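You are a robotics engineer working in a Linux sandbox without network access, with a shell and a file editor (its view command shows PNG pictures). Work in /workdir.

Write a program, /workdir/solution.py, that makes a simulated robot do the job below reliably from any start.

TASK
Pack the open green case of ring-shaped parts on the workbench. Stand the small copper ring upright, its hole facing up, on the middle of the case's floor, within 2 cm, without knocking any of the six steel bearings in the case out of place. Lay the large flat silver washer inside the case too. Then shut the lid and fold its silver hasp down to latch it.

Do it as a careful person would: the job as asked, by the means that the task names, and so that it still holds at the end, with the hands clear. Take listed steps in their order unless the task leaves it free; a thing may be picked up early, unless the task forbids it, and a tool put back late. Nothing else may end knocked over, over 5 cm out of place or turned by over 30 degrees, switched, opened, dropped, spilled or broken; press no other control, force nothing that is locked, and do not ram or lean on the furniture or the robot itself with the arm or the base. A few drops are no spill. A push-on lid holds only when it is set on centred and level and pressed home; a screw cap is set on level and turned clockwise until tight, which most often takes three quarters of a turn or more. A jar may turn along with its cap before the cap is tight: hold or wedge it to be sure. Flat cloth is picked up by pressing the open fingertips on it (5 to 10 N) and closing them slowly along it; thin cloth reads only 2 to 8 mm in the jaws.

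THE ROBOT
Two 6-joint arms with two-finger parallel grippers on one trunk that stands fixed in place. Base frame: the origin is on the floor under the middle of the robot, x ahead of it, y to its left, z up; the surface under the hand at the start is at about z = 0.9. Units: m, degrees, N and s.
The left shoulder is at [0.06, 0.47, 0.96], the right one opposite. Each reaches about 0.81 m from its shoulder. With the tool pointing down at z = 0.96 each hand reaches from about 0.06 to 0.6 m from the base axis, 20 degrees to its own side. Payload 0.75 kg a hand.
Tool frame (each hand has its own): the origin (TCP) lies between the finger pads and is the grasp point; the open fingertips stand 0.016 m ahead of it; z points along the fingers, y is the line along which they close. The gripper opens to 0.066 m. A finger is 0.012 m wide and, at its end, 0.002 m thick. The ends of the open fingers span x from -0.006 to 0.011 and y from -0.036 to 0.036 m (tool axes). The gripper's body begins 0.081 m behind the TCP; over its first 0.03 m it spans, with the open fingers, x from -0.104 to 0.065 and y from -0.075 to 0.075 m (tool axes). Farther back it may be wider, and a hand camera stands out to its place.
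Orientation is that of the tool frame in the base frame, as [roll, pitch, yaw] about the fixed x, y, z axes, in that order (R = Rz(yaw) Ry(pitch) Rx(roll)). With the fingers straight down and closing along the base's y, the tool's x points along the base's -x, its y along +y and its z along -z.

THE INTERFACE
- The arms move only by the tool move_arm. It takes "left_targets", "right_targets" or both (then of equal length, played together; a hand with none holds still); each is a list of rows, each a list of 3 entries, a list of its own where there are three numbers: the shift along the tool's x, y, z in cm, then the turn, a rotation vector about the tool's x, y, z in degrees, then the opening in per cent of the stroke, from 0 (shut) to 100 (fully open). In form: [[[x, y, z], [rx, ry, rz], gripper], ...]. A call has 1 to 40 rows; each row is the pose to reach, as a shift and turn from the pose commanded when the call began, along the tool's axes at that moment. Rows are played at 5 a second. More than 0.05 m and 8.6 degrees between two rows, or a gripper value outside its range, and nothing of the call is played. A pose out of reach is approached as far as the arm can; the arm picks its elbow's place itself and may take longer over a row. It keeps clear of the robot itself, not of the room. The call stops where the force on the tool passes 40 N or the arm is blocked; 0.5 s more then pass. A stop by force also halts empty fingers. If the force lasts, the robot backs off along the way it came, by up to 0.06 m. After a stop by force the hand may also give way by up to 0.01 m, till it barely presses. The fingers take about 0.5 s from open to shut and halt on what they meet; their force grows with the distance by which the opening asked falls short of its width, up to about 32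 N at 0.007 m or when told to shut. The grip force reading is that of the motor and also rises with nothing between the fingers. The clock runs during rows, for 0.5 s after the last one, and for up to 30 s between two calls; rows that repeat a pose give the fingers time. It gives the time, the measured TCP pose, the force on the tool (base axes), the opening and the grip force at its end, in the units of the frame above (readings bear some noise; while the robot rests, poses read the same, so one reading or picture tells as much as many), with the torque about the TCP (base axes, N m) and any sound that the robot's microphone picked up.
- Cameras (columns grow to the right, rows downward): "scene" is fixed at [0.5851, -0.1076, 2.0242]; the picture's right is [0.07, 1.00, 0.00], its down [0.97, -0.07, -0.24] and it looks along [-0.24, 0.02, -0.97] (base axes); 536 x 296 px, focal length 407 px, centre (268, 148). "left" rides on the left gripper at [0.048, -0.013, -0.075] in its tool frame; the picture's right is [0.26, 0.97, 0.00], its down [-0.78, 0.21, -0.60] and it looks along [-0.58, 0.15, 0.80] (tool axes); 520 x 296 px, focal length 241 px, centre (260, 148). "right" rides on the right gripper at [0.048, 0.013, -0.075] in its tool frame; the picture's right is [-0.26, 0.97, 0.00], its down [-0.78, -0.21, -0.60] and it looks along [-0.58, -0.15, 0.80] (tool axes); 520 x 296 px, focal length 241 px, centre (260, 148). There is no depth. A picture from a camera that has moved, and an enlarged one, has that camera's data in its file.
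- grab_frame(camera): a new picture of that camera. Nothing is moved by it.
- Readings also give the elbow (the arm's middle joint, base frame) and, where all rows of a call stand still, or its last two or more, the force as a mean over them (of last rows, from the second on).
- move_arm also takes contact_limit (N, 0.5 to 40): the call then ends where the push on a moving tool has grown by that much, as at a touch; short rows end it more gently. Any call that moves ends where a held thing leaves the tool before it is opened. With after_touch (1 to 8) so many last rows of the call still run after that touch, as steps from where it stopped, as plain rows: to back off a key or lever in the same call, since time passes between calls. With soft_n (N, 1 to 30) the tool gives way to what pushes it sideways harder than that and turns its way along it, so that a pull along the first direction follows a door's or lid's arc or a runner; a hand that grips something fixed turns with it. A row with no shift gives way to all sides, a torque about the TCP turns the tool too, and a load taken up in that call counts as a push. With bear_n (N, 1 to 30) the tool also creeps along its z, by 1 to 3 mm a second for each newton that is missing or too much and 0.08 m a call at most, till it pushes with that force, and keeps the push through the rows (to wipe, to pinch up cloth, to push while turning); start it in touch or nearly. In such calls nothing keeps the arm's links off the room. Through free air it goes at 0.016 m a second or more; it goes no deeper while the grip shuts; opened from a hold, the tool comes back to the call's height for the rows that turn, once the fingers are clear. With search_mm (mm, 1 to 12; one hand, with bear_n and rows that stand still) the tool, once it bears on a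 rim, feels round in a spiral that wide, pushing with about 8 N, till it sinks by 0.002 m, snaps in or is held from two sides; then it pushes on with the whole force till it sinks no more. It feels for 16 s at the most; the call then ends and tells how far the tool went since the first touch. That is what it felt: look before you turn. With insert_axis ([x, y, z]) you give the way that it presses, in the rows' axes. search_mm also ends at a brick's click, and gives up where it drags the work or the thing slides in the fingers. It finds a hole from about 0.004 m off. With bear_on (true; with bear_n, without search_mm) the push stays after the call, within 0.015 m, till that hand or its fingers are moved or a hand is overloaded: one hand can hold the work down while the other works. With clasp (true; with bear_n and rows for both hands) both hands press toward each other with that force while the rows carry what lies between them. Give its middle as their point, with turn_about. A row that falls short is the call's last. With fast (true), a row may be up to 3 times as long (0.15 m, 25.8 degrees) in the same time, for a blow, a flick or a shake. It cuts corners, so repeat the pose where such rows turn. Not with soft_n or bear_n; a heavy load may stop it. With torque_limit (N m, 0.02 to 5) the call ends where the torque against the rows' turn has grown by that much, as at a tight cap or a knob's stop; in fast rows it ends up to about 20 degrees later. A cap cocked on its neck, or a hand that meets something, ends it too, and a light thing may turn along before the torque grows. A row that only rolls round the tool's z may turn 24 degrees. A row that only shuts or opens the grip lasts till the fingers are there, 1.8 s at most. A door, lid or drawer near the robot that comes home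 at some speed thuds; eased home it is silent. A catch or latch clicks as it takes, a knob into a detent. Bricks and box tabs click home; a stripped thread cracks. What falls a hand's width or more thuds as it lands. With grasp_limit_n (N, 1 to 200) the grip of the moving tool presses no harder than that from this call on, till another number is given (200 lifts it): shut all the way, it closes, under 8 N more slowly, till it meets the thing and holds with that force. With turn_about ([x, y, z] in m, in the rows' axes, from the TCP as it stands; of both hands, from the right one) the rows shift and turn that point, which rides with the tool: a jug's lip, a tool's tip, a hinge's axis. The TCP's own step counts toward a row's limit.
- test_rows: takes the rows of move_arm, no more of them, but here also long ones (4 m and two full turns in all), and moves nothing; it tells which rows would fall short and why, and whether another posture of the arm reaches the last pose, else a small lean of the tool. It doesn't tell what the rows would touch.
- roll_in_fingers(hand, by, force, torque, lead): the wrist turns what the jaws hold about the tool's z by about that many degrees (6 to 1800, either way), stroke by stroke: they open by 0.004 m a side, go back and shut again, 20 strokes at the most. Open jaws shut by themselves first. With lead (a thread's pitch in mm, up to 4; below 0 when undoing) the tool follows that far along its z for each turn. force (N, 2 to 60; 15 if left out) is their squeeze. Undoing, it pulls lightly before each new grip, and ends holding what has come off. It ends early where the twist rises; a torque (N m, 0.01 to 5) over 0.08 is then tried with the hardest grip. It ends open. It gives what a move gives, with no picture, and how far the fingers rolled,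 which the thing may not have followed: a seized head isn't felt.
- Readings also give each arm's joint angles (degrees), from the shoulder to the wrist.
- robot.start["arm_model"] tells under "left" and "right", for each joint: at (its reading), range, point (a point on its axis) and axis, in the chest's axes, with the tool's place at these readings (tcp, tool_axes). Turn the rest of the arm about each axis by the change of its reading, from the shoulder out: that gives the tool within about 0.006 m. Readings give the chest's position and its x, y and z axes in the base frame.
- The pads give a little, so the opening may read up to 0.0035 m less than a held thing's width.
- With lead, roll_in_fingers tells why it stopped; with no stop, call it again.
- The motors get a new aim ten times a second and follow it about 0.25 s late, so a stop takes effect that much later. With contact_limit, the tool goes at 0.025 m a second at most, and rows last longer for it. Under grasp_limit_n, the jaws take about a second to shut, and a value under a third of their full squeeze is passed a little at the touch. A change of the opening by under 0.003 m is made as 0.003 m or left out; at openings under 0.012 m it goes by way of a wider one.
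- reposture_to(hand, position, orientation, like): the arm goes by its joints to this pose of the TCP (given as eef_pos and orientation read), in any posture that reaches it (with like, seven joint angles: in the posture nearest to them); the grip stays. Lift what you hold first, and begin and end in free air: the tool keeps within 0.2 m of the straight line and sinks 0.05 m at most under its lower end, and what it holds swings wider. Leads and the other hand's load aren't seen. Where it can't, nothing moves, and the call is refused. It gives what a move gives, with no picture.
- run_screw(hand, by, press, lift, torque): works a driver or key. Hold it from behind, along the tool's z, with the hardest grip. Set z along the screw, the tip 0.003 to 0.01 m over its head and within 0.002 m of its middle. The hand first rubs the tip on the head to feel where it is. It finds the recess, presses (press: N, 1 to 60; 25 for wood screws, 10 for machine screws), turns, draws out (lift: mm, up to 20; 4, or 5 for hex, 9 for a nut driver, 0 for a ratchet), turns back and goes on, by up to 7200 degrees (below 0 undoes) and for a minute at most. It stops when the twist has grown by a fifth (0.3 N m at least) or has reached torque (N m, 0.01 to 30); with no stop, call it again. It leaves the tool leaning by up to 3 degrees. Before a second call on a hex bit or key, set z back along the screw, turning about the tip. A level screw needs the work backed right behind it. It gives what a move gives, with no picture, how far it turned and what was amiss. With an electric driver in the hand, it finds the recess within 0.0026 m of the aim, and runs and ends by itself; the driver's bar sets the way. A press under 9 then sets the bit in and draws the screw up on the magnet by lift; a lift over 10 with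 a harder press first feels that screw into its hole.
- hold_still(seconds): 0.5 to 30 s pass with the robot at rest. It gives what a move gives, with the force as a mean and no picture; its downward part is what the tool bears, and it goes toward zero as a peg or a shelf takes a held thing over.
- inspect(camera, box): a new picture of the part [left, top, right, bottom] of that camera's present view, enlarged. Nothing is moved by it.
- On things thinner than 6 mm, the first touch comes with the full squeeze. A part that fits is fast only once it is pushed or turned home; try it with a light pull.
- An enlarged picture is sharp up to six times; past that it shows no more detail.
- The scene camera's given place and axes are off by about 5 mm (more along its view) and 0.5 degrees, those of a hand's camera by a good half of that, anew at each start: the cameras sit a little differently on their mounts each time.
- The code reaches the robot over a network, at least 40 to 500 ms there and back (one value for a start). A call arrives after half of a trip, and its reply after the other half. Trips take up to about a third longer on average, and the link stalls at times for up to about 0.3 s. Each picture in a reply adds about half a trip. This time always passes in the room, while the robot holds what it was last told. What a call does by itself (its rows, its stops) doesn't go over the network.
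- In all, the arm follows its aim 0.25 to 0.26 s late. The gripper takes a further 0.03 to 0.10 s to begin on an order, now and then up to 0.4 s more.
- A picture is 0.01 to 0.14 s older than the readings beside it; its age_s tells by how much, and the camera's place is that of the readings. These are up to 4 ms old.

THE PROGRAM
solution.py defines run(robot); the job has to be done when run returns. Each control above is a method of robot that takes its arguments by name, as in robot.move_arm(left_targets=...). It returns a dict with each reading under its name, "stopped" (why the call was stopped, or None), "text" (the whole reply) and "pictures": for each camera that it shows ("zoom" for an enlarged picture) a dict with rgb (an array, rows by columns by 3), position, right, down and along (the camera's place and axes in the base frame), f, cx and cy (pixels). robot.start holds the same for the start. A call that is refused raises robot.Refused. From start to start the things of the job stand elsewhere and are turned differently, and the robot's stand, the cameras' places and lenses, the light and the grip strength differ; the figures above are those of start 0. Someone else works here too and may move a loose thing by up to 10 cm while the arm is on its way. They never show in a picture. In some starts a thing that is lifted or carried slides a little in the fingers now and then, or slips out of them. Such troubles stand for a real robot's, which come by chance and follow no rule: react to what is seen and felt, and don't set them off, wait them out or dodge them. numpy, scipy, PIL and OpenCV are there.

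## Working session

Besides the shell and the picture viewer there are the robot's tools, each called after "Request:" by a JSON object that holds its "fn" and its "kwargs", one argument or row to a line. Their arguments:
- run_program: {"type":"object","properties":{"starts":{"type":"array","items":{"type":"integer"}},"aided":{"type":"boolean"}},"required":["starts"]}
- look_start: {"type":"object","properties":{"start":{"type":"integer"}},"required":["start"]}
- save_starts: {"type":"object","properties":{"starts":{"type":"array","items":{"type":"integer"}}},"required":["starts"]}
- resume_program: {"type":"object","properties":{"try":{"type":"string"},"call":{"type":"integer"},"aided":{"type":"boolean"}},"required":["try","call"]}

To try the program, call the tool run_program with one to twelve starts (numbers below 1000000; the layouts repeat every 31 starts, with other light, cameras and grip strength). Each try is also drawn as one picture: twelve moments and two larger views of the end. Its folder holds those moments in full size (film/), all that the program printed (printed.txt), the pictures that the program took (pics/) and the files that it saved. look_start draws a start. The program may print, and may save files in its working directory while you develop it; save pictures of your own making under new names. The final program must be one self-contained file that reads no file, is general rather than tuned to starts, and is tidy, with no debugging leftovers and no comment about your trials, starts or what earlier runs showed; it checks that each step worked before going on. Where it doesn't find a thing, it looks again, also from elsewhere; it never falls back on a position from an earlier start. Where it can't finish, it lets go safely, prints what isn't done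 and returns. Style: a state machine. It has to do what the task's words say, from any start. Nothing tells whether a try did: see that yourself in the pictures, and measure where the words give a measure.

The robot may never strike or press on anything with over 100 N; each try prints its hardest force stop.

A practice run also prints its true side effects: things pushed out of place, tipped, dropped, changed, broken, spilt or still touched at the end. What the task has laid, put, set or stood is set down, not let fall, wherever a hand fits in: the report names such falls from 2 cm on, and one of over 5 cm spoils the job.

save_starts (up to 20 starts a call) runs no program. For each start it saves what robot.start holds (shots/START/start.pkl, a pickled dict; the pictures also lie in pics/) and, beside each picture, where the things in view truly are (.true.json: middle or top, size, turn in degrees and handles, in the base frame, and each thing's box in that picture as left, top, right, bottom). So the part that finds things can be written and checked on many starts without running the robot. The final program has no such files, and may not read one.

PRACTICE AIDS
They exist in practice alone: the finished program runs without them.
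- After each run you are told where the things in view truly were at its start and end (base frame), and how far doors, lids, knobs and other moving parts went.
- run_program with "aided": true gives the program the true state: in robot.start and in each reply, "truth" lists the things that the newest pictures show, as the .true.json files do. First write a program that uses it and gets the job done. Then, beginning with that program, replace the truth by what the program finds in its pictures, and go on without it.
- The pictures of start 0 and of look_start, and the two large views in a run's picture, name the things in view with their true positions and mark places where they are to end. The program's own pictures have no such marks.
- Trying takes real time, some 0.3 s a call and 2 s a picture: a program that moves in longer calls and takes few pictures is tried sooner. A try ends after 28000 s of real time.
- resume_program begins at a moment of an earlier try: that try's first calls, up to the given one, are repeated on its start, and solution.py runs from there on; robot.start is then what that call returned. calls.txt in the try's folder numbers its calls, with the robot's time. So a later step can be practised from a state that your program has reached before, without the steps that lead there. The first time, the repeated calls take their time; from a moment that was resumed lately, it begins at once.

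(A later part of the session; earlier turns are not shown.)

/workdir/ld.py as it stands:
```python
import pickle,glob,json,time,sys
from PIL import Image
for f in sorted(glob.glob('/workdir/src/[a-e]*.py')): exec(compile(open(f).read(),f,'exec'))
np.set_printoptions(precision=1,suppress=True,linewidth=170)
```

Request:
{"fn": "run_program", "kwargs": {
  "starts": [921347,926581,932719,938063,943897,949231,954673,960149,965807,971323,976489,982951]
}}

```text
start 921347: the program ran to its end; ended at 206 s after 115 calls; force stops 0; side effects: none; picture: runs/052_start921347/film.png
truly, at the start (base frame, m): bearing case top [0.45, 0.05, 0.905], turned -90.0 degrees; ball bearing middle [0.41, 0.05, 0.908], turned -87.0 degrees; ball bearing middle [0.485, 0.05, 0.908], turned -95.0 degrees; fender washer middle [0.444, 0.294, 0.901], turned 24.0 degrees; bearing case lid middle [0.57, 0.049, 1.027], turned to 110.0 degrees (shut 0.0, open 110.0); bearing case hasp middle [0.606, 0.05, 1.125], turned to 80.0 degrees (shut 0.0, open 80.0); brass knob middle [0.4, -0.28, 0.913], turned 0.0 degrees; moisture meter switch middle [0.577, 0.421, 0.93], slid to -0.0 (shut 0.0, open 0.012); moisture meter middle [0.569, 0.468, 0.913], turned 100.0 degrees; started nail middle [0.62, -0.35, 0.975], slid to 0.0 (shut 0.0, open 0.025); cordless driver chuck middle [0.63, 0.276, 1.094], turned to -0.0 degrees (shut 0.0, open 360.0); walnut serving board middle [0.63, -0.56, 0.91], turned 90.0 degrees; south top bench drawer middle [0.479, -0.435, 0.77], slid to -0.0 (shut 0.0, open 0.38); bar clamp middle [0.6, 0.759, 0.912], turned 0.0 degrees; north top bench drawer middle [0.479, 0.545, 0.77], slid to 0.0 (shut 0.0, open 0.38); ball bearing middle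 [0.41, 0.13, 0.908], turned -93.0 degrees
truly, at the end (base frame, m): bearing case lid middle [0.449, 0.052, 0.954], turned to -0.0 degrees (shut 0.0, open 110.0); bearing case hasp middle [0.361, 0.052, 0.94], turned to -0.0 degrees (shut 0.0, open 80.0); brass knob middle [0.4, -0.28, 0.913], turned 0.0 degrees; moisture meter switch middle [0.577, 0.421, 0.93], slid to -0.0 (shut 0.0, open 0.012); moisture meter middle [0.569, 0.468, 0.913], turned 100.0 degrees
truly, parts that move: bearing case lid turns from 0 (shut) to 110 (open) degrees: 110 at the start, -0 to 110 on the way, -0 at the end; bearing case hasp turns from 0 (shut) to 80 (open) degrees: 80 at the start, -0 to 80 on the way, -0 at the end; moisture meter switch slides from 0 (shut) to 12 (open) mm: -0 at the start, -0 to -0 on the way, -0 at the end; started nail slides from 0 (shut) to 25 (open) mm: 0 at the start, 0 to 0 on the way, 0 at the end; cordless driver chuck turns from 0 (shut) to 360 (open) degrees: -0 at the start, -0 to -0 on the way, -0 at the end; south top bench drawer slides from 0 (shut) to 380 (open) mm: -0 at the start, -0 to -0 on the way, -0 at the end; north top bench drawer slides from 0 (shut) to 380 (open) mm: 0 at the start, 0 to 0 on the way, 0 at the end; centre top bench drawer slides from 0 (shut) to 380 (open) mm: 0 at the start, 0 to 0 on the way, 0 at the end
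Done: the ring and the washer are in the case, the lid is shut and the hasp is latched.

start 926581: the program ran to its end; ended at 209 s after 111 calls; force stops 0; side effects: none; picture: runs/052_start926581/film.png
truly, at the start (base frame, m): copper ferrule middle [0.321, -0.117, 0.908], turned -8.0 degrees; bearing case top [0.45, 0.05, 0.905], turned -90.0 degrees; ball bearing middle [0.41, 0.05, 0.908], turned -87.0 degrees; ball bearing middle [0.485, 0.05, 0.908], turned -95.0 degrees; fender washer middle [0.459, 0.343, 0.901], turned -86.0 degrees; bearing case lid middle [0.57, 0.049, 1.027], turned to 110.0 degrees (shut 0.0, open 110.0); bearing case hasp middle [0.606, 0.05, 1.125], turned to 80.0 degrees (shut 0.0, open 80.0); brass knob middle [0.4, -0.28, 0.913], turned 0.0 degrees; moisture meter switch middle [0.577, 0.421, 0.93], slid to -0.0 (shut 0.0, open 0.012); moisture meter middle [0.569, 0.468, 0.913], turned 100.0 degrees; started nail middle [0.62, -0.35, 0.975], slid to 0.0 (shut 0.0, open 0.025); cordless driver chuck middle [0.63, 0.276, 1.094], turned to -0.0 degrees (shut 0.0, open 360.0); walnut serving board middle [0.63, -0.56, 0.91], turned 90.0 degrees; bar clamp middle [0.6, 0.759, 0.912], turned 0.0 degrees; ball bearing middle [0.41, 0.13, 0.908], turned -93.0 degrees; shelf beam middle [0.62, -0.27, 0.93], turned 90.0 degrees
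truly, at the end (base frame, m): bearing case lid middle [0.451, 0.052, 0.954], turned to -0.0 degrees (shut 0.0, open 110.0); bearing case hasp middle [0.362, 0.052, 0.94], turned to -0.0 degrees (shut 0.0, open 80.0); brass knob middle [0.4, -0.28, 0.913], turned 0.0 degrees; moisture meter switch middle [0.577, 0.421, 0.93], slid to -0.0 (shut 0.0, open 0.012); moisture meter middle [0.569, 0.468, 0.913], turned 100.0 degrees
truly, parts that move: bearing case lid turns from 0 (shut) to 110 (open) degrees: 110 at the start, -0 to 110 on the way, -0 at the end; bearing case hasp turns from 0 (shut) to 80 (open) degrees: 80 at the start, -0 to 80 on the way, -0 at the end; moisture meter switch slides from 0 (shut) to 12 (open) mm: -0 at the start, -0 to -0 on the way, -0 at the end; started nail slides from 0 (shut) to 25 (open) mm: 0 at the start, 0 to 0 on the way, 0 at the end; cordless driver chuck turns from 0 (shut) to 360 (open) degrees: -0 at the start, -0 to -0 on the way, -0 at the end; centre top bench drawer slides from 0 (shut) to 380 (open) mm: 0 at the start, 0 to 0 on the way, 0 at the end; centre middle bench drawer slides from 0 (shut) to 380 (open) mm: 0 at the start, 0 to 0 on the way, 0 at the end; old nail slides from 0 (shut) to 25 (open) mm: 16 at the start, 16 to 16 on the way, 16 at the end
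Done: the ring and the washer are in the case, the lid is shut and the hasp is latched.

start 932719: the program ran to its end; ended at 217 s after 113 calls; force stops 0; side effects: none; picture: runs/052_start932719/film.png
truly, at the start (base frame, m): bearing case top [0.45, 0.05, 0.905], turned -90.0 degrees; ball bearing middle [0.41, 0.05, 0.908], turned -87.0 degrees; ball bearing middle [0.485, 0.05, 0.908], turned -95.0 degrees; fender washer middle [0.459, 0.343, 0.901], turned -86.0 degrees; bearing case lid middle [0.57, 0.049, 1.027], turned to 110.0 degrees (shut 0.0, open 110.0); bearing case hasp middle [0.606, 0.05, 1.125], turned to 80.0 degrees (shut 0.0, open 80.0); brass knob middle [0.4, -0.28, 0.913], turned 0.0 degrees; moisture meter switch middle [0.577, 0.421, 0.93], slid to -0.0 (shut 0.0, open 0.012); moisture meter middle [0.569, 0.468, 0.913], turned 100.0 degrees; started nail middle [0.62, -0.35, 0.975], slid to 0.0 (shut 0.0, open 0.025); cordless driver chuck middle [0.63, 0.276, 1.094], turned to -0.0 degrees (shut 0.0, open 360.0); walnut serving board middle [0.63, -0.56, 0.91], turned 90.0 degrees; bar clamp middle [0.6, 0.759, 0.912], turned 0.0 degrees; north top bench drawer middle [0.479, 0.545, 0.77], slid to 0.0 (shut 0.0, open 0.38); ball bearing middle [0.41, 0.13, 0.908], turned -93.0 degrees; shelf beam middle [0.62, -0.27, 0.93], turned 90.0 degrees
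truly, at the end (base frame, m): bearing case lid middle [0.451, 0.052, 0.954], turned to -0.0 degrees (shut 0.0, open 110.0); bearing case hasp middle [0.362, 0.052, 0.94], turned to -0.0 degrees (shut 0.0, open 80.0); brass knob middle [0.4, -0.28, 0.913], turned 0.0 degrees
truly, parts that move: bearing case lid turns from 0 (shut) to 110 (open) degrees: 110 at the start, -0 to 110 on the way, -0 at the end; bearing case hasp turns from 0 (shut) to 80 (open) degrees: 80 at the start, -0 to 80 on the way, -0 at the end; moisture meter switch slides from 0 (shut) to 12 (open) mm: -0 at the start, -0 to -0 on the way, -0 at the end; started nail slides from 0 (shut) to 25 (open) mm: 0 at the start, 0 to 0 on the way, 0 at the end; cordless driver chuck turns from 0 (shut) to 360 (open) degrees: -0 at the start, -0 to -0 on the way, -0 at the end; north top bench drawer slides from 0 (shut) to 380 (open) mm: 0 at the start, 0 to 0 on the way, 0 at the end; centre top bench drawer slides from 0 (shut) to 380 (open) mm: 0 at the start, 0 to 0 on the way, 0 at the end
Done: the ring and the washer are in the case, the lid is shut and the hasp is latched.

start 938063: the program ran to its end; ended at 246 s after 166 calls; force stops 0; side effects: none; picture: runs/052_start938063/film.png
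truly, at the start (base frame, m): bearing case top [0.45, 0.1, 0.905], turned -90.0 degrees; ball bearing middle [0.41, 0.1, 0.908], turned -87.0 degrees; ball bearing middle [0.485, 0.1, 0.908], turned -95.0 degrees; fender washer middle [0.373, 0.439, 0.901], turned 110.0 degrees; bearing case lid middle [0.57, 0.099, 1.027], turned to 110.0 degrees (shut 0.0, open 110.0); bearing case hasp middle [0.606, 0.1, 1.125], turned to 80.0 degrees (shut 0.0, open 80.0); brass knob middle [0.4, -0.23, 0.913], turned 0.0 degrees; moisture meter switch middle [0.577, 0.471, 0.93], slid to -0.0 (shut 0.0, open 0.012); cordless driver chuck middle [0.63, 0.326, 1.094], turned to -0.0 degrees (shut 0.0, open 360.0); moisture meter middle [0.569, 0.518, 0.913], turned 100.0 degrees; ball bearing middle [0.41, 0.18, 0.908], turned -93.0 degrees; walnut serving board middle [0.63, -0.51, 0.91], turned 90.0 degrees; ball bearing middle [0.485, 0.18, 0.908], turned -95.0 degrees; cordless driver trigger middle [0.684, 0.316, 1.051], slid to -0.0 (shut 0.0, open 0.008); cordless driver direction switch middle [0.691, 0.319, 1.07], slid to 0.0 (shut 0.0, open 0.008); north top bench drawer middle [0.479, 0.595, 0.77], slid to 0.0 (shut 0.0, open 0.38)
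truly, at the end (base frame, m): bearing case lid middle [0.455, 0.1, 0.954], turned to -0.0 degrees (shut 0.0, open 110.0); bearing case hasp middle [0.367, 0.102, 0.94], turned to -0.0 degrees (shut 0.0, open 80.0); brass knob middle [0.4, -0.23, 0.913], turned 0.0 degrees; moisture meter middle [0.569, 0.518, 0.913], turned 100.0 degrees; cordless driver chuck middle [0.63, 0.326, 1.094], turned to -0.0 degrees (shut 0.0, open 360.0)
truly, parts that move: bearing case lid turns from 0 (shut) to 110 (open) degrees: 110 at the start, -0 to 110 on the way, -0 at the end; bearing case hasp turns from 0 (shut) to 80 (open) degrees: 80 at the start, -0 to 80 on the way, -0 at the end; moisture meter switch slides from 0 (shut) to 12 (open) mm: -0 at the start, -0 to -0 on the way, -0 at the end; cordless driver chuck turns from 0 (shut) to 360 (open) degrees: -0 at the start, -0 to -0 on the way, -0 at the end; cordless driver trigger slides from 0 (shut) to 8 (open) mm: -0 at the start, -0 to -0 on the way, -0 at the end; cordless driver direction switch slides from 0 (shut) to 8 (open) mm: 0 at the start, 0 to 0 on the way, 0 at the end; north top bench drawer slides from 0 (shut) to 380 (open) mm: 0 at the start, 0 to 0 on the way, 0 at the end; centre top bench drawer slides from 0 (shut) to 380 (open) mm: 0 at the start, 0 to 0 on the way, 0 at the end
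The washer slipped out of the fingers.
Done: the ring and the washer are in the case, the lid is shut and the hasp is latched.

start 943897: the program ran to its end; ended at 211 s after 150 calls; force stops 0; side effects: none; picture: runs/052_start943897/film.png
truly, at the start (base frame, m): copper ferrule middle [0.343, -0.239, 0.908], turned 24.0 degrees; bearing case top [0.45, 0.05, 0.905], turned -90.0 degrees; ball bearing middle [0.41, 0.05, 0.908], turned -87.0 degrees; ball bearing middle [0.485, 0.05, 0.908], turned -95.0 degrees; fender washer middle [0.32, 0.357, 0.901], turned 2.0 degrees; bearing case lid middle [0.57, 0.049, 1.027], turned to 110.0 degrees (shut 0.0, open 110.0); bearing case hasp middle [0.606, 0.05, 1.125], turned to 80.0 degrees (shut 0.0, open 80.0); brass knob middle [0.4, -0.28, 0.913], turned 0.0 degrees; moisture meter switch middle [0.577, 0.421, 0.93], slid to -0.0 (shut 0.0, open 0.012); moisture meter middle [0.569, 0.468, 0.913], turned 100.0 degrees; started nail middle [0.62, -0.35, 0.975], slid to 0.0 (shut 0.0, open 0.025); walnut serving board middle [0.63, -0.56, 0.91], turned 90.0 degrees; bar clamp middle [0.6, 0.759, 0.912], turned 0.0 degrees; north top bench drawer middle [0.479, 0.545, 0.77], slid to 0.0 (shut 0.0, open 0.38); ball bearing middle [0.41, 0.13, 0.908], turned -93.0 degrees; shelf beam middle [0.62, -0.27, 0.93], turned 90.0 degrees
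truly, at the end (base frame, m): bearing case lid middle [0.45, 0.049, 0.954], turned to -0.0 degrees (shut 0.0, open 110.0); bearing case hasp middle [0.362, 0.049, 0.94], turned to -0.0 degrees (shut 0.0, open 80.0); brass knob middle [0.4, -0.28, 0.913], turned 0.0 degrees
truly, parts that move: bearing case lid turns from 0 (shut) to 110 (open) degrees: 110 at the start, -0 to 110 on the way, -0 at the end; bearing case hasp turns from 0 (shut) to 80 (open) degrees: 80 at the start, -0 to 80 on the way, -0 at the end; moisture meter switch slides from 0 (shut) to 12 (open) mm: -0 at the start, -0 to -0 on the way, -0 at the end; started nail slides from 0 (shut) to 25 (open) mm: 0 at the start, 0 to 0 on the way, 0 at the end; north top bench drawer slides from 0 (shut) to 380 (open) mm: 0 at the start, 0 to 0 on the way, 0 at the end; old nail slides from 0 (shut) to 25 (open) mm: 16 at the start, 16 to 16 on the way, 16 at the end; cordless driver chuck turns from 0 (shut) to 360 (open) degrees: -0 at the start, -0 to -0 on the way, -0 at the end
Done: the ring and the washer are in the case, the lid is shut and the hasp is latched.

start 949231: the program ran to its end; ended at 208 s after 121 calls; force stops 0; side effects: none; picture: runs/052_start949231/film.png
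truly, at the start (base frame, m): copper ferrule middle [0.525, -0.255, 0.908], turned -145.0 degrees; bearing case top [0.45, -0.05, 0.905], turned -90.0 degrees; ball bearing middle [0.41, -0.05, 0.908], turned -87.0 degrees; ball bearing middle [0.485, -0.05, 0.908], turned -95.0 degrees; fender washer middle [0.422, 0.319, 0.901], turned 62.0 degrees; bearing case lid middle [0.57, -0.051, 1.027], turned to 110.0 degrees (shut 0.0, open 110.0); bearing case hasp middle [0.606, -0.05, 1.125], turned to 80.0 degrees (shut 0.0, open 80.0); brass knob middle [0.4, -0.38, 0.913], turned 0.0 degrees; started nail middle [0.62, -0.45, 0.975], slid to 0.0 (shut 0.0, open 0.025); bar clamp middle [0.6, 0.659, 0.912], turned 0.0 degrees; moisture meter middle [0.569, 0.368, 0.913], turned 100.0 degrees; moisture meter switch middle [0.577, 0.321, 0.93], slid to -0.0 (shut 0.0, open 0.012); bar clamp jaw middle [0.555, 0.656, 0.912], slid to -0.0 (shut 0.0, open 0.16); shelf beam middle [0.62, -0.37, 0.93], turned 90.0 degrees; bar clamp pad middle [0.547, 0.69, 0.912], slid to 0.0 (shut 0.0, open 0.024); north top bench drawer middle [0.479, 0.445, 0.77], slid to 0.0 (shut 0.0, open 0.38)
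truly, at the end (base frame, m): bearing case lid middle [0.453, -0.048, 0.954], turned to -0.0 degrees (shut 0.0, open 110.0); bearing case hasp middle [0.364, -0.048, 0.94], turned to -0.0 degrees (shut 0.0, open 80.0); brass knob middle [0.4, -0.38, 0.913], turned 0.0 degrees; bar clamp middle [0.6, 0.659, 0.912], turned 0.0 degrees; moisture meter middle [0.569, 0.368, 0.913], turned 100.0 degrees
truly, parts that move: bearing case lid turns from 0 (shut) to 110 (open) degrees: 110 at the start, -0 to 110 on the way, -0 at the end; bearing case hasp turns from 0 (shut) to 80 (open) degrees: 80 at the start, -0 to 80 on the way, -0 at the end; started nail slides from 0 (shut) to 25 (open) mm: 0 at the start, 0 to 0 on the way, 0 at the end; moisture meter switch slides from 0 (shut) to 12 (open) mm: -0 at the start, -0 to -0 on the way, -0 at the end; bar clamp jaw slides from 0 (shut) to 160 (open) mm: -0 at the start, -0 to -0 on the way, -0 at the end; bar clamp pad slides from 0 (shut) to 24 (open) mm: 0 at the start, 0 to 0 on the way, 0 at the end; north top bench drawer slides from 0 (shut) to 380 (open) mm: 0 at the start, 0 to 0 on the way, 0 at the end; south top bench drawer slides from 0 (shut) to 380 (open) mm: -0 at the start, -0 to -0 on the way, -0 at the end
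Done: the ring and the washer are in the case, the lid is shut and the hasp is latched.

start 954673: the program ran to its end; ended at 199 s after 115 calls; force stops 0; side effects: none; picture: runs/052_start954673/film.png
truly, at the start (base frame, m): copper ferrule middle [0.418, -0.232, 0.908], turned 139.0 degrees; bearing case top [0.45, 0.05, 0.905], turned -90.0 degrees; ball bearing middle [0.41, 0.05, 0.908], turned -87.0 degrees; ball bearing middle [0.485, 0.05, 0.908], turned -95.0 degrees; fender washer middle [0.38, 0.401, 0.901], turned -170.0 degrees; bearing case lid middle [0.57, 0.049, 1.027], turned to 110.0 degrees (shut 0.0, open 110.0); bearing case hasp middle [0.606, 0.05, 1.125], turned to 80.0 degrees (shut 0.0, open 80.0); brass knob middle [0.4, -0.28, 0.913], turned 0.0 degrees; moisture meter switch middle [0.577, 0.421, 0.93], slid to -0.0 (shut 0.0, open 0.012); moisture meter middle [0.569, 0.468, 0.913], turned 100.0 degrees; started nail middle [0.62, -0.35, 0.975], slid to 0.0 (shut 0.0, open 0.025); cordless driver chuck middle [0.63, 0.276, 1.094], turned to -0.0 degrees (shut 0.0, open 360.0); walnut serving board middle [0.63, -0.56, 0.91], turned 90.0 degrees; bar clamp middle [0.6, 0.759, 0.912], turned 0.0 degrees; ball bearing middle [0.41, 0.13, 0.908], turned -93.0 degrees; shelf beam middle [0.62, -0.27, 0.93], turned 90.0 degrees
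truly, at the end (base frame, m): bearing case lid middle [0.452, 0.051, 0.954], turned to -0.0 degrees (shut 0.0, open 110.0); bearing case hasp middle [0.364, 0.052, 0.94], turned to 0.0 degrees (shut 0.0, open 80.0); brass knob middle [0.4, -0.28, 0.913], turned 0.0 degrees; moisture meter switch middle [0.577, 0.421, 0.93], slid to -0.0 (shut 0.0, open 0.012); moisture meter middle [0.569, 0.468, 0.913], turned 100.0 degrees
truly, parts that move: bearing case lid turns from 0 (shut) to 110 (open) degrees: 110 at the start, -0 to 110 on the way, -0 at the end; bearing case hasp turns from 0 (shut) to 80 (open) degrees: 80 at the start, -0 to 80 on the way, 0 at the end; moisture meter switch slides from 0 (shut) to 12 (open) mm: -0 at the start, -0 to -0 on the way, -0 at the end; started nail slides from 0 (shut) to 25 (open) mm: 0 at the start, 0 to 0 on the way, 0 at the end; cordless driver chuck turns from 0 (shut) to 360 (open) degrees: -0 at the start, -0 to -0 on the way, -0 at the end; old nail slides from 0 (shut) to 25 (open) mm: 16 at the start, 16 to 16 on the way, 16 at the end
Done: the ring and the washer are in the case, the lid is shut and the hasp is latched.

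start 960149: the program ran to its end; ended at 216 s after 111 calls; force stops 0; side effects: none; picture: runs/052_start960149/film.png
truly, at the start (base frame, m): copper ferrule middle [0.511, -0.35, 0.908], turned 58.0 degrees; bearing case top [0.45, -0.05, 0.905], turned -90.0 degrees; ball bearing middle [0.41, -0.05, 0.908], turned -87.0 degrees; ball bearing middle [0.485, -0.05, 0.908], turned -95.0 degrees; fender washer middle [0.496, 0.253, 0.901], turned 20.0 degrees; bearing case lid middle [0.57, -0.051, 1.027], turned to 110.0 degrees (shut 0.0, open 110.0); bearing case hasp middle [0.606, -0.05, 1.125], turned to 80.0 degrees (shut 0.0, open 80.0); brass knob middle [0.4, -0.38, 0.913], turned 0.0 degrees; started nail middle [0.62, -0.45, 0.975], slid to 0.0 (shut 0.0, open 0.025); bar clamp middle [0.6, 0.659, 0.912], turned 0.0 degrees; moisture meter middle [0.569, 0.368, 0.913], turned 100.0 degrees; moisture meter switch middle [0.577, 0.321, 0.93], slid to -0.0 (shut 0.0, open 0.012); bar clamp jaw middle [0.555, 0.656, 0.912], slid to -0.0 (shut 0.0, open 0.16); shelf beam middle [0.62, -0.37, 0.93], turned 90.0 degrees; bar clamp pad middle [0.547, 0.69, 0.912], slid to 0.0 (shut 0.0, open 0.024); ball bearing middle [0.41, -0.13, 0.908], turned -95.0 degrees
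truly, at the end (base frame, m): bearing case lid middle [0.45, -0.048, 0.954], turned to -0.0 degrees (shut 0.0, open 110.0); bearing case hasp middle [0.362, -0.048, 0.94], turned to -0.0 degrees (shut 0.0, open 80.0); brass knob middle [0.4, -0.38, 0.913], turned 0.0 degrees; bar clamp middle [0.6, 0.659, 0.912], turned 0.0 degrees
truly, parts that move: bearing case lid turns from 0 (shut) to 110 (open) degrees: 110 at the start, -0 to 110 on the way, -0 at the end; bearing case hasp turns from 0 (shut) to 80 (open) degrees: 80 at the start, -0 to 80 on the way, -0 at the end; started nail slides from 0 (shut) to 25 (open) mm: 0 at the start, 0 to 0 on the way, 0 at the end; moisture meter switch slides from 0 (shut) to 12 (open) mm: -0 at the start, -0 to -0 on the way, -0 at the end; bar clamp jaw slides from 0 (shut) to 160 (open) mm: -0 at the start, -0 to -0 on the way, -0 at the end; bar clamp pad slides from 0 (shut) to 24 (open) mm: 0 at the start, 0 to 0 on the way, 0 at the end; cordless driver chuck turns from 0 (shut) to 360 (open) degrees: -0 at the start, -0 to -0 on the way, -0 at the end; old nail slides from 0 (shut) to 25 (open) mm: 16 at the start, 16 to 16 on the way, 16 at the end
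Done: the ring and the washer are in the case, the lid is shut and the hasp is latched.

start 965807: the program ran to its end; ended at 186 s after 115 calls; force stops 0; side effects: none; picture: runs/052_start965807/film.png
truly, at the start (base frame, m): copper ferrule middle [0.413, -0.134, 0.908], turned 14.0 degrees; bearing case top [0.45, 0.05, 0.905], turned -90.0 degrees; ball bearing middle [0.41, 0.05, 0.908], turned -87.0 degrees; ball bearing middle [0.485, 0.05, 0.908], turned -95.0 degrees; fender washer middle [0.515, 0.219, 0.901], turned 140.0 degrees; bearing case lid middle [0.57, 0.049, 1.027], turned to 110.0 degrees (shut 0.0, open 110.0); bearing case hasp middle [0.606, 0.05, 1.125], turned to 80.0 degrees (shut 0.0, open 80.0); brass knob middle [0.4, -0.28, 0.913], turned 0.0 degrees; moisture meter switch middle [0.577, 0.421, 0.93], slid to -0.0 (shut 0.0, open 0.012); moisture meter middle [0.569, 0.468, 0.913], turned 100.0 degrees; started nail middle [0.62, -0.35, 0.975], slid to 0.0 (shut 0.0, open 0.025); cordless driver chuck middle [0.63, 0.276, 1.094], turned to -0.0 degrees (shut 0.0, open 360.0); walnut serving board middle [0.63, -0.56, 0.91], turned 90.0 degrees; south top bench drawer middle [0.479, -0.435, 0.77], slid to -0.0 (shut 0.0, open 0.38); ball bearing middle [0.41, 0.13, 0.908], turned -93.0 degrees; bar clamp middle [0.6, 0.759, 0.912], turned 0.0 degrees
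truly, at the end (base frame, m): bearing case lid middle [0.448, 0.05, 0.954], turned to -0.0 degrees (shut 0.0, open 110.0); bearing case hasp middle [0.36, 0.05, 0.94], turned to -0.0 degrees (shut 0.0, open 80.0); brass knob middle [0.4, -0.28, 0.913], turned 0.0 degrees; moisture meter switch middle [0.577, 0.421, 0.93], slid to -0.0 (shut 0.0, open 0.012); moisture meter middle [0.569, 0.468, 0.913], turned 100.0 degrees
truly, parts that move: bearing case lid turns from 0 (shut) to 110 (open) degrees: 110 at the start, -0 to 110 on the way, -0 at the end; bearing case hasp turns from 0 (shut) to 80 (open) degrees: 80 at the start, -0 to 80 on the way, -0 at the end; moisture meter switch slides from 0 (shut) to 12 (open) mm: -0 at the start, -0 to -0 on the way, -0 at the end; started nail slides from 0 (shut) to 25 (open) mm: 0 at the start, 0 to 0 on the way, 0 at the end; cordless driver chuck turns from 0 (shut) to 360 (open) degrees: -0 at the start, -0 to -0 on the way, -0 at the end; south top bench drawer slides from 0 (shut) to 380 (open) mm: -0 at the start, -0 to -0 on the way, -0 at the end; centre top bench drawer slides from 0 (shut) to 380 (open) mm: 0 at the start, 0 to 0 on the way, 0 at the end
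Done: the ring and the washer are in the case, the lid is shut and the hasp is latched.

start 971323: the program ran to its end; ended at 181 s after 117 calls; force stops 0; side effects: none; picture: runs/052_start971323/film.png
truly, at the start (base frame, m): bearing case top [0.45, 0.05, 0.905], turned -90.0 degrees; ball bearing middle [0.41, 0.05, 0.908], turned -87.0 degrees; ball bearing middle [0.485, 0.05, 0.908], turned -95.0 degrees; fender washer middle [0.54, 0.244, 0.901], turned -72.0 degrees; bearing case lid middle [0.57, 0.049, 1.027], turned to 110.0 degrees (shut 0.0, open 110.0); bearing case hasp middle [0.606, 0.05, 1.125], turned to 80.0 degrees (shut 0.0, open 80.0); brass knob middle [0.4, -0.28, 0.913], turned 0.0 degrees; moisture meter switch middle [0.577, 0.421, 0.93], slid to -0.0 (shut 0.0, open 0.012); moisture meter middle [0.569, 0.468, 0.913], turned 100.0 degrees; cordless driver chuck middle [0.63, 0.276, 1.094], turned to -0.0 degrees (shut 0.0, open 360.0); started nail middle [0.62, -0.35, 0.975], slid to 0.0 (shut 0.0, open 0.025); walnut serving board middle [0.63, -0.56, 0.91], turned 90.0 degrees; bar clamp middle [0.6, 0.759, 0.912], turned 0.0 degrees; ball bearing middle [0.41, 0.13, 0.908], turned -93.0 degrees; shelf beam middle [0.62, -0.27, 0.93], turned 90.0 degrees; cordless driver trigger middle [0.684, 0.266, 1.051], slid to -0.0 (shut 0.0, open 0.008)
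truly, at the end (base frame, m): bearing case lid middle [0.451, 0.053, 0.954], turned to -0.0 degrees (shut 0.0, open 110.0); bearing case hasp middle [0.363, 0.053, 0.94], turned to -0.0 degrees (shut 0.0, open 80.0); brass knob middle [0.4, -0.28, 0.913], turned 0.0 degrees; moisture meter switch middle [0.577, 0.421, 0.93], slid to -0.0 (shut 0.0, open 0.012); moisture meter middle [0.569, 0.468, 0.913], turned 100.0 degrees
truly, parts that move: bearing case lid turns from 0 (shut) to 110 (open) degrees: 110 at the start, -0 to 110 on the way, -0 at the end; bearing case hasp turns from 0 (shut) to 80 (open) degrees: 80 at the start, -0 to 80 on the way, -0 at the end; moisture meter switch slides from 0 (shut) to 12 (open) mm: -0 at the start, -0 to -0 on the way, -0 at the end; cordless driver chuck turns from 0 (shut) to 360 (open) degrees: -0 at the start, -0 to -0 on the way, -0 at the end; started nail slides from 0 (shut) to 25 (open) mm: 0 at the start, 0 to 0 on the way, 0 at the end; cordless driver trigger slides from 0 (shut) to 8 (open) mm: -0 at the start, -0 to -0 on the way, -0 at the end; battery pack release lever turns from 0 (shut) to 45 (open) degrees: -0 at the start, -0 to -0 on the way, -0 at the end
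Done: the ring and the washer are in the case, the lid is shut and the hasp is latched.

start 976489: the program ran to its end; ended at 176 s after 110 calls; force stops 0; side effects: none; picture: runs/052_start976489/film.png
truly, at the start (base frame, m): copper ferrule middle [0.345, -0.286, 0.908], turned 99.0 degrees; bearing case top [0.45, 0.05, 0.905], turned -90.0 degrees; ball bearing middle [0.41, 0.05, 0.908], turned -87.0 degrees; ball bearing middle [0.485, 0.05, 0.908], turned -95.0 degrees; fender washer middle [0.42, 0.219, 0.901], turned 22.0 degrees; bearing case lid middle [0.57, 0.049, 1.027], turned to 110.0 degrees (shut 0.0, open 110.0); bearing case hasp middle [0.606, 0.05, 1.125], turned to 80.0 degrees (shut 0.0, open 80.0); brass knob middle [0.4, -0.28, 0.913], turned 0.0 degrees; moisture meter switch middle [0.577, 0.421, 0.93], slid to -0.0 (shut 0.0, open 0.012); moisture meter middle [0.569, 0.468, 0.913], turned 100.0 degrees; started nail middle [0.62, -0.35, 0.975], slid to 0.0 (shut 0.0, open 0.025); cordless driver chuck middle [0.63, 0.276, 1.094], turned to -0.0 degrees (shut 0.0, open 360.0); walnut serving board middle [0.63, -0.56, 0.91], turned 90.0 degrees; bar clamp middle [0.6, 0.759, 0.912], turned 0.0 degrees; ball bearing middle [0.41, 0.13, 0.908], turned -93.0 degrees; shelf beam middle [0.62, -0.27, 0.93], turned 90.0 degrees
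truly, at the end (base frame, m): bearing case lid middle [0.449, 0.049, 0.954], turned to -0.0 degrees (shut 0.0, open 110.0); bearing case hasp middle [0.361, 0.05, 0.94], turned to -0.0 degrees (shut 0.0, open 80.0); brass knob middle [0.4, -0.28, 0.913], turned 0.0 degrees; moisture meter switch middle [0.577, 0.421, 0.93], slid to -0.0 (shut 0.0, open 0.012); moisture meter middle [0.569, 0.468, 0.913], turned 100.0 degrees
truly, parts that move: bearing case lid turns from 0 (shut) to 110 (open) degrees: 110 at the start, -0 to 110 on the way, -0 at the end; bearing case hasp turns from 0 (shut) to 80 (open) degrees: 80 at the start, -0 to 80 on the way, -0 at the end; moisture meter switch slides from 0 (shut) to 12 (open) mm: -0 at the start, -0 to -0 on the way, -0 at the end; started nail slides from 0 (shut) to 25 (open) mm: 0 at the start, 0 to 0 on the way, 0 at the end; cordless driver chuck turns from 0 (shut) to 360 (open) degrees: -0 at the start, -0 to -0 on the way, -0 at the end; centre top bench drawer slides from 0 (shut) to 380 (open) mm: 0 at the start, 0 to 0 on the way, 0 at the end; old nail slides from 0 (shut) to 25 (open) mm: 16 at the start, 16 to 16 on the way, 16 at the end
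Done: the ring and the washer are in the case, the lid is shut and the hasp is latched.

start 982951: the program ran to its end; ended at 227 s after 133 calls; force stops 0; side effects: none; picture: runs/052_start982951/film.png
truly, at the start (base frame, m): bearing case top [0.45, 0.1, 0.905], turned -90.0 degrees; ball bearing middle [0.41, 0.1, 0.908], turned -87.0 degrees; ball bearing middle [0.485, 0.1, 0.908], turned -95.0 degrees; fender washer middle [0.373, 0.439, 0.901], turned 110.0 degrees; bearing case lid middle [0.57, 0.099, 1.027], turned to 110.0 degrees (shut 0.0, open 110.0); bearing case hasp middle [0.606, 0.1, 1.125], turned to 80.0 degrees (shut 0.0, open 80.0); brass knob middle [0.4, -0.23, 0.913], turned 0.0 degrees; moisture meter switch middle [0.577, 0.471, 0.93], slid to -0.0 (shut 0.0, open 0.012); cordless driver chuck middle [0.63, 0.326, 1.094], turned to -0.0 degrees (shut 0.0, open 360.0); moisture meter middle [0.569, 0.518, 0.913], turned 100.0 degrees; ball bearing middle [0.41, 0.18, 0.908], turned -93.0 degrees; walnut serving board middle [0.63, -0.51, 0.91], turned 90.0 degrees; ball bearing middle [0.485, 0.18, 0.908], turned -95.0 degrees; cordless driver trigger middle [0.684, 0.316, 1.051], slid to -0.0 (shut 0.0, open 0.008); cordless driver direction switch middle [0.691, 0.319, 1.07], slid to 0.0 (shut 0.0, open 0.008); north top bench drawer middle [0.479, 0.595, 0.77], slid to 0.0 (shut 0.0, open 0.38)
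truly, at the end (base frame, m): bearing case lid middle [0.453, 0.103, 0.954], turned to -0.0 degrees (shut 0.0, open 110.0); bearing case hasp middle [0.365, 0.104, 0.94], turned to -0.0 degrees (shut 0.0, open 80.0); brass knob middle [0.4, -0.23, 0.913], turned 0.0 degrees; moisture meter middle [0.569, 0.518, 0.913], turned 100.0 degrees; cordless driver chuck middle [0.63, 0.326, 1.094], turned to -0.0 degrees (shut 0.0, open 360.0)
truly, parts that move: bearing case lid turns from 0 (shut) to 110 (open) degrees: 110 at the start, -0 to 110 on the way, -0 at the end; bearing case hasp turns from 0 (shut) to 80 (open) degrees: 80 at the start, -0 to 80 on the way, -0 at the end; moisture meter switch slides from 0 (shut) to 12 (open) mm: -0 at the start, -0 to -0 on the way, -0 at the end; cordless driver chuck turns from 0 (shut) to 360 (open) degrees: -0 at the start, -0 to -0 on the way, -0 at the end; cordless driver trigger slides from 0 (shut) to 8 (open) mm: -0 at the start, -0 to -0 on the way, -0 at the end; cordless driver direction switch slides from 0 (shut) to 8 (open) mm: 0 at the start, 0 to 0 on the way, 0 at the end; north top bench drawer slides from 0 (shut) to 380 (open) mm: 0 at the start, 0 to 0 on the way, 0 at the end; centre top bench drawer slides from 0 (shut) to 380 (open) mm: 0 at the start, 0 to 0 on the way, 0 at the end
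Done: the ring and the washer are in the case, the lid is shut and the hasp is latched.
```

```bash
cd /workdir && md5sum solution.py keep_final_v3.py && ls runs | tail -5 && cat verify.py && python verify.py 052
```

```text
3afd94f95efc4a9b8824f7f170128886  solution.py
3afd94f95efc4a9b8824f7f170128886  keep_final_v3.py
052_start960149
052_start965807
052_start971323
052_start976489
052_start982951
exec(open('/workdir/ld.py').read())
# ring, washer and bearings in the last wide zoom before the lid is lowered, in the frame of the bearings' known pattern
nom=np.array([(x,y) for x in(-40,35) for y in(-80,0,80)],float)
def load(p):
    d=json.load(open(p[:-4]+'.json')); d['rgb']=np.array(Image.open(p).convert('RGB')); return d
class R: pass
tiles=[]
for run in sorted(glob.glob('runs/%s*'%sys.argv[1])):
    r=R(); r.start={'pictures':{'scene':load(sorted(glob.glob(run+'/pics/*_scene.png')+glob.glob(run+'/film/none'))[0])}}
    cam=Camera(r,'scene'); f0=cam.first.f
    zs=[(p,json.load(open(p[:-4]+'.json'))['f']/f0) for p in sorted(glob.glob(run+'/pics/*_zoom.png'))]
    case=None; chosen=None; first=None; lastring=None
    for p,m in zs:
        v=cam.view(load(p)); hid=np.zeros(v.rgb.shape[:2],bool)
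        if case is None and 1.7<m<1.9: case=find_case(v,hid)
        if case is not None and 2.9<m<3.1:
            if first is None: first=find_bearings(v,hid,case)
            wide=(p,v)
        if case is not None and m>5.5:
            rings=[q for q in find_rings(v,hid,case) if case.holds(q.foot)]
            if rings: lastring=(p,rings[0]); chosen=wide
    p,v=chosen; ring=lastring[1]
    w=[q for q in find_washers(v,hid,case,case.middle+BENCH_Z*UP,FLOOR_Z,0.15) if case.holds(q.foot)][0]
    mask=v.cover([tube(q.foot+UP*k.height/2,np.eye(3),k.radius+0.003,k.height+0.004) for q,k in((ring,RING),(w,WASHER))])
    b=np.array(find_bearings(v,mask,case))[:6,:2]*1000; b0=np.array(first)[:6,:2]*1000
    near=nom[np.argmin(np.linalg.norm(b[:,None]-nom,axis=2),1)]; off=np.median(b-near,0)
    rr=case.local(ring.foot)[:2]*1000-off
    print(run[14:],p[-12:-9],lastring[0][-12:-9],'ring',rr,'%.0f mm'%np.linalg.norm(rr),'upright' if ring.lying is None else 'LYING','washer',case.local(w.foot)[:2]*1000-off,'bearings',len(b),'off pattern %.1f'%np.linalg.norm(b-near-off,axis=1).max(),'moved %.1f'%np.linalg.norm(b[:,None]-b0,axis=2).min(1).max())
    g=case.world(level_grid((-0.09,-0.135),(270,405),FLOOR_Z+0.005,0.001/1.5))
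    t=np.ascontiguousarray(v.sample(v.rgb,g)); cv2.putText(t,run[14:],(5,18),0,0.6,(255,255,0),2); tiles.append(t)
while len(tiles)%4: tiles.append(tiles[0]*0)
Image.fromarray(np.vstack([np.hstack(tiles[i:i+4]) for i in range(0,len(tiles),4)])).save('my/verify_%s.png'%sys.argv[1])
921347 089 098 ring [ 2.8 -0.7] 3 mm upright washer [-1.1 45. ] bearings 6 off pattern 1.0 moved 2.0
926581 086 095 ring [ 3.4 -0.8] 3 mm upright washer [-0.7 41. ] bearings 6 off pattern 0.0 moved 2.0
932719 088 097 ring [4.2 3.6] 6 mm upright washer [-2.2 49. ] bearings 6 off pattern 1.4 moved 2.2
938063 146 156 ring [ 5.9 -0.5] 6 mm upright washer [ 0.1 46. ] bearings 6 off pattern 1.0 moved 1.0
943897 124 134 ring [ 3.1 -2.4] 4 mm upright washer [ 0.5 44. ] bearings 6 off pattern 0.0 moved 2.8
949231 085 094 ring [ 0.8 -0.1] 1 mm upright washer [-2.1 48. ] bearings 6 off pattern 1.1 moved 1.0
954673 087 096 ring [-0.1  0.7] 1 mm upright washer [-0.9 49. ] bearings 6 off pattern 1.0 moved 0.0
960149 088 097 ring [ 2.4 -0.2] 2 mm upright washer [-0. 49.] bearings 6 off pattern 0.0 moved 2.0
965807 086 096 ring [3.2 0.7] 3 mm upright washer [-1.1 47. ] bearings 6 off pattern 1.0 moved 2.0
971323 089 098 ring [ 1.2 -5.1] 5 mm upright washer [-2. 44.] bearings 6 off pattern 1.4 moved 1.0
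976489 082 091 ring [ 2.  -1.1] 2 mm upright washer [ 1.6 44. ] bearings 6 off pattern 1.0 moved 0.0
982951 110 119 ring [5.2 2.8] 6 mm upright washer [ 0. 55.] bearings 6 off pattern 1.8 moved 1.0
```

View /workdir/my/verify_052.png

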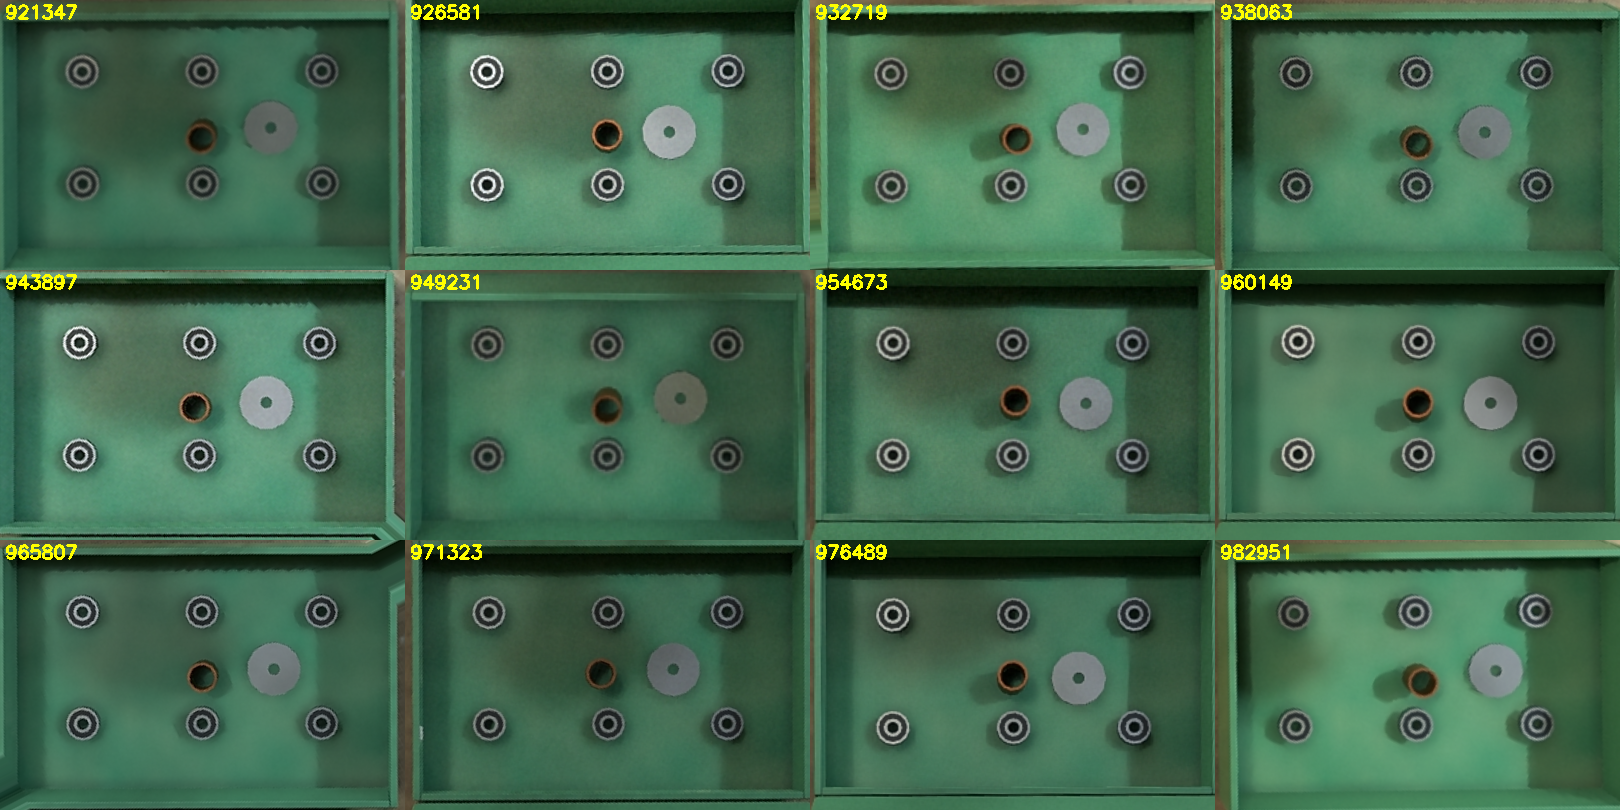

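```bash
cd /workdir && ls runs | grep 052 && ls runs/052_start938063 && for d in runs/052_*; do echo "== $d"; cat $d/printed.txt | tail -12; done
```

```text
052_start921347
052_start926581
052_start932719
052_start938063
052_start943897
052_start949231
052_start954673
052_start960149
052_start965807
052_start971323
052_start976489
052_start982951
calls.txt
film
film.png
pics
printed.txt
solution.py
== runs/052_start921347
Done: the ring and the washer are in the case, the lid is shut and the hasp is latched.
== runs/052_start926581
Done: the ring and the washer are in the case, the lid is shut and the hasp is latched.
== runs/052_start932719
Done: the ring and the washer are in the case, the lid is shut and the hasp is latched.
== runs/052_start938063
The washer slipped out of the fingers.
Done: the ring and the washer are in the case, the lid is shut and the hasp is latched.
== runs/052_start943897
Done: the ring and the washer are in the case, the lid is shut and the hasp is latched.
== runs/052_start949231
Done: the ring and the washer are in the case, the lid is shut and the hasp is latched.
== runs/052_start954673
Done: the ring and the washer are in the case, the lid is shut and the hasp is latched.
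== runs/052_start960149
Done: the ring and the washer are in the case, the lid is shut and the hasp is latched.
== runs/052_start965807
Done: the ring and the washer are in the case, the lid is shut and the hasp is latched.
== runs/052_start971323
Done: the ring and the washer are in the case, the lid is shut and the hasp is latched.
== runs/052_start976489
Done: the ring and the washer are in the case, the lid is shut and the hasp is latched.
== runs/052_start982951
Done: the ring and the washer are in the case, the lid is shut and the hasp is latched.
```

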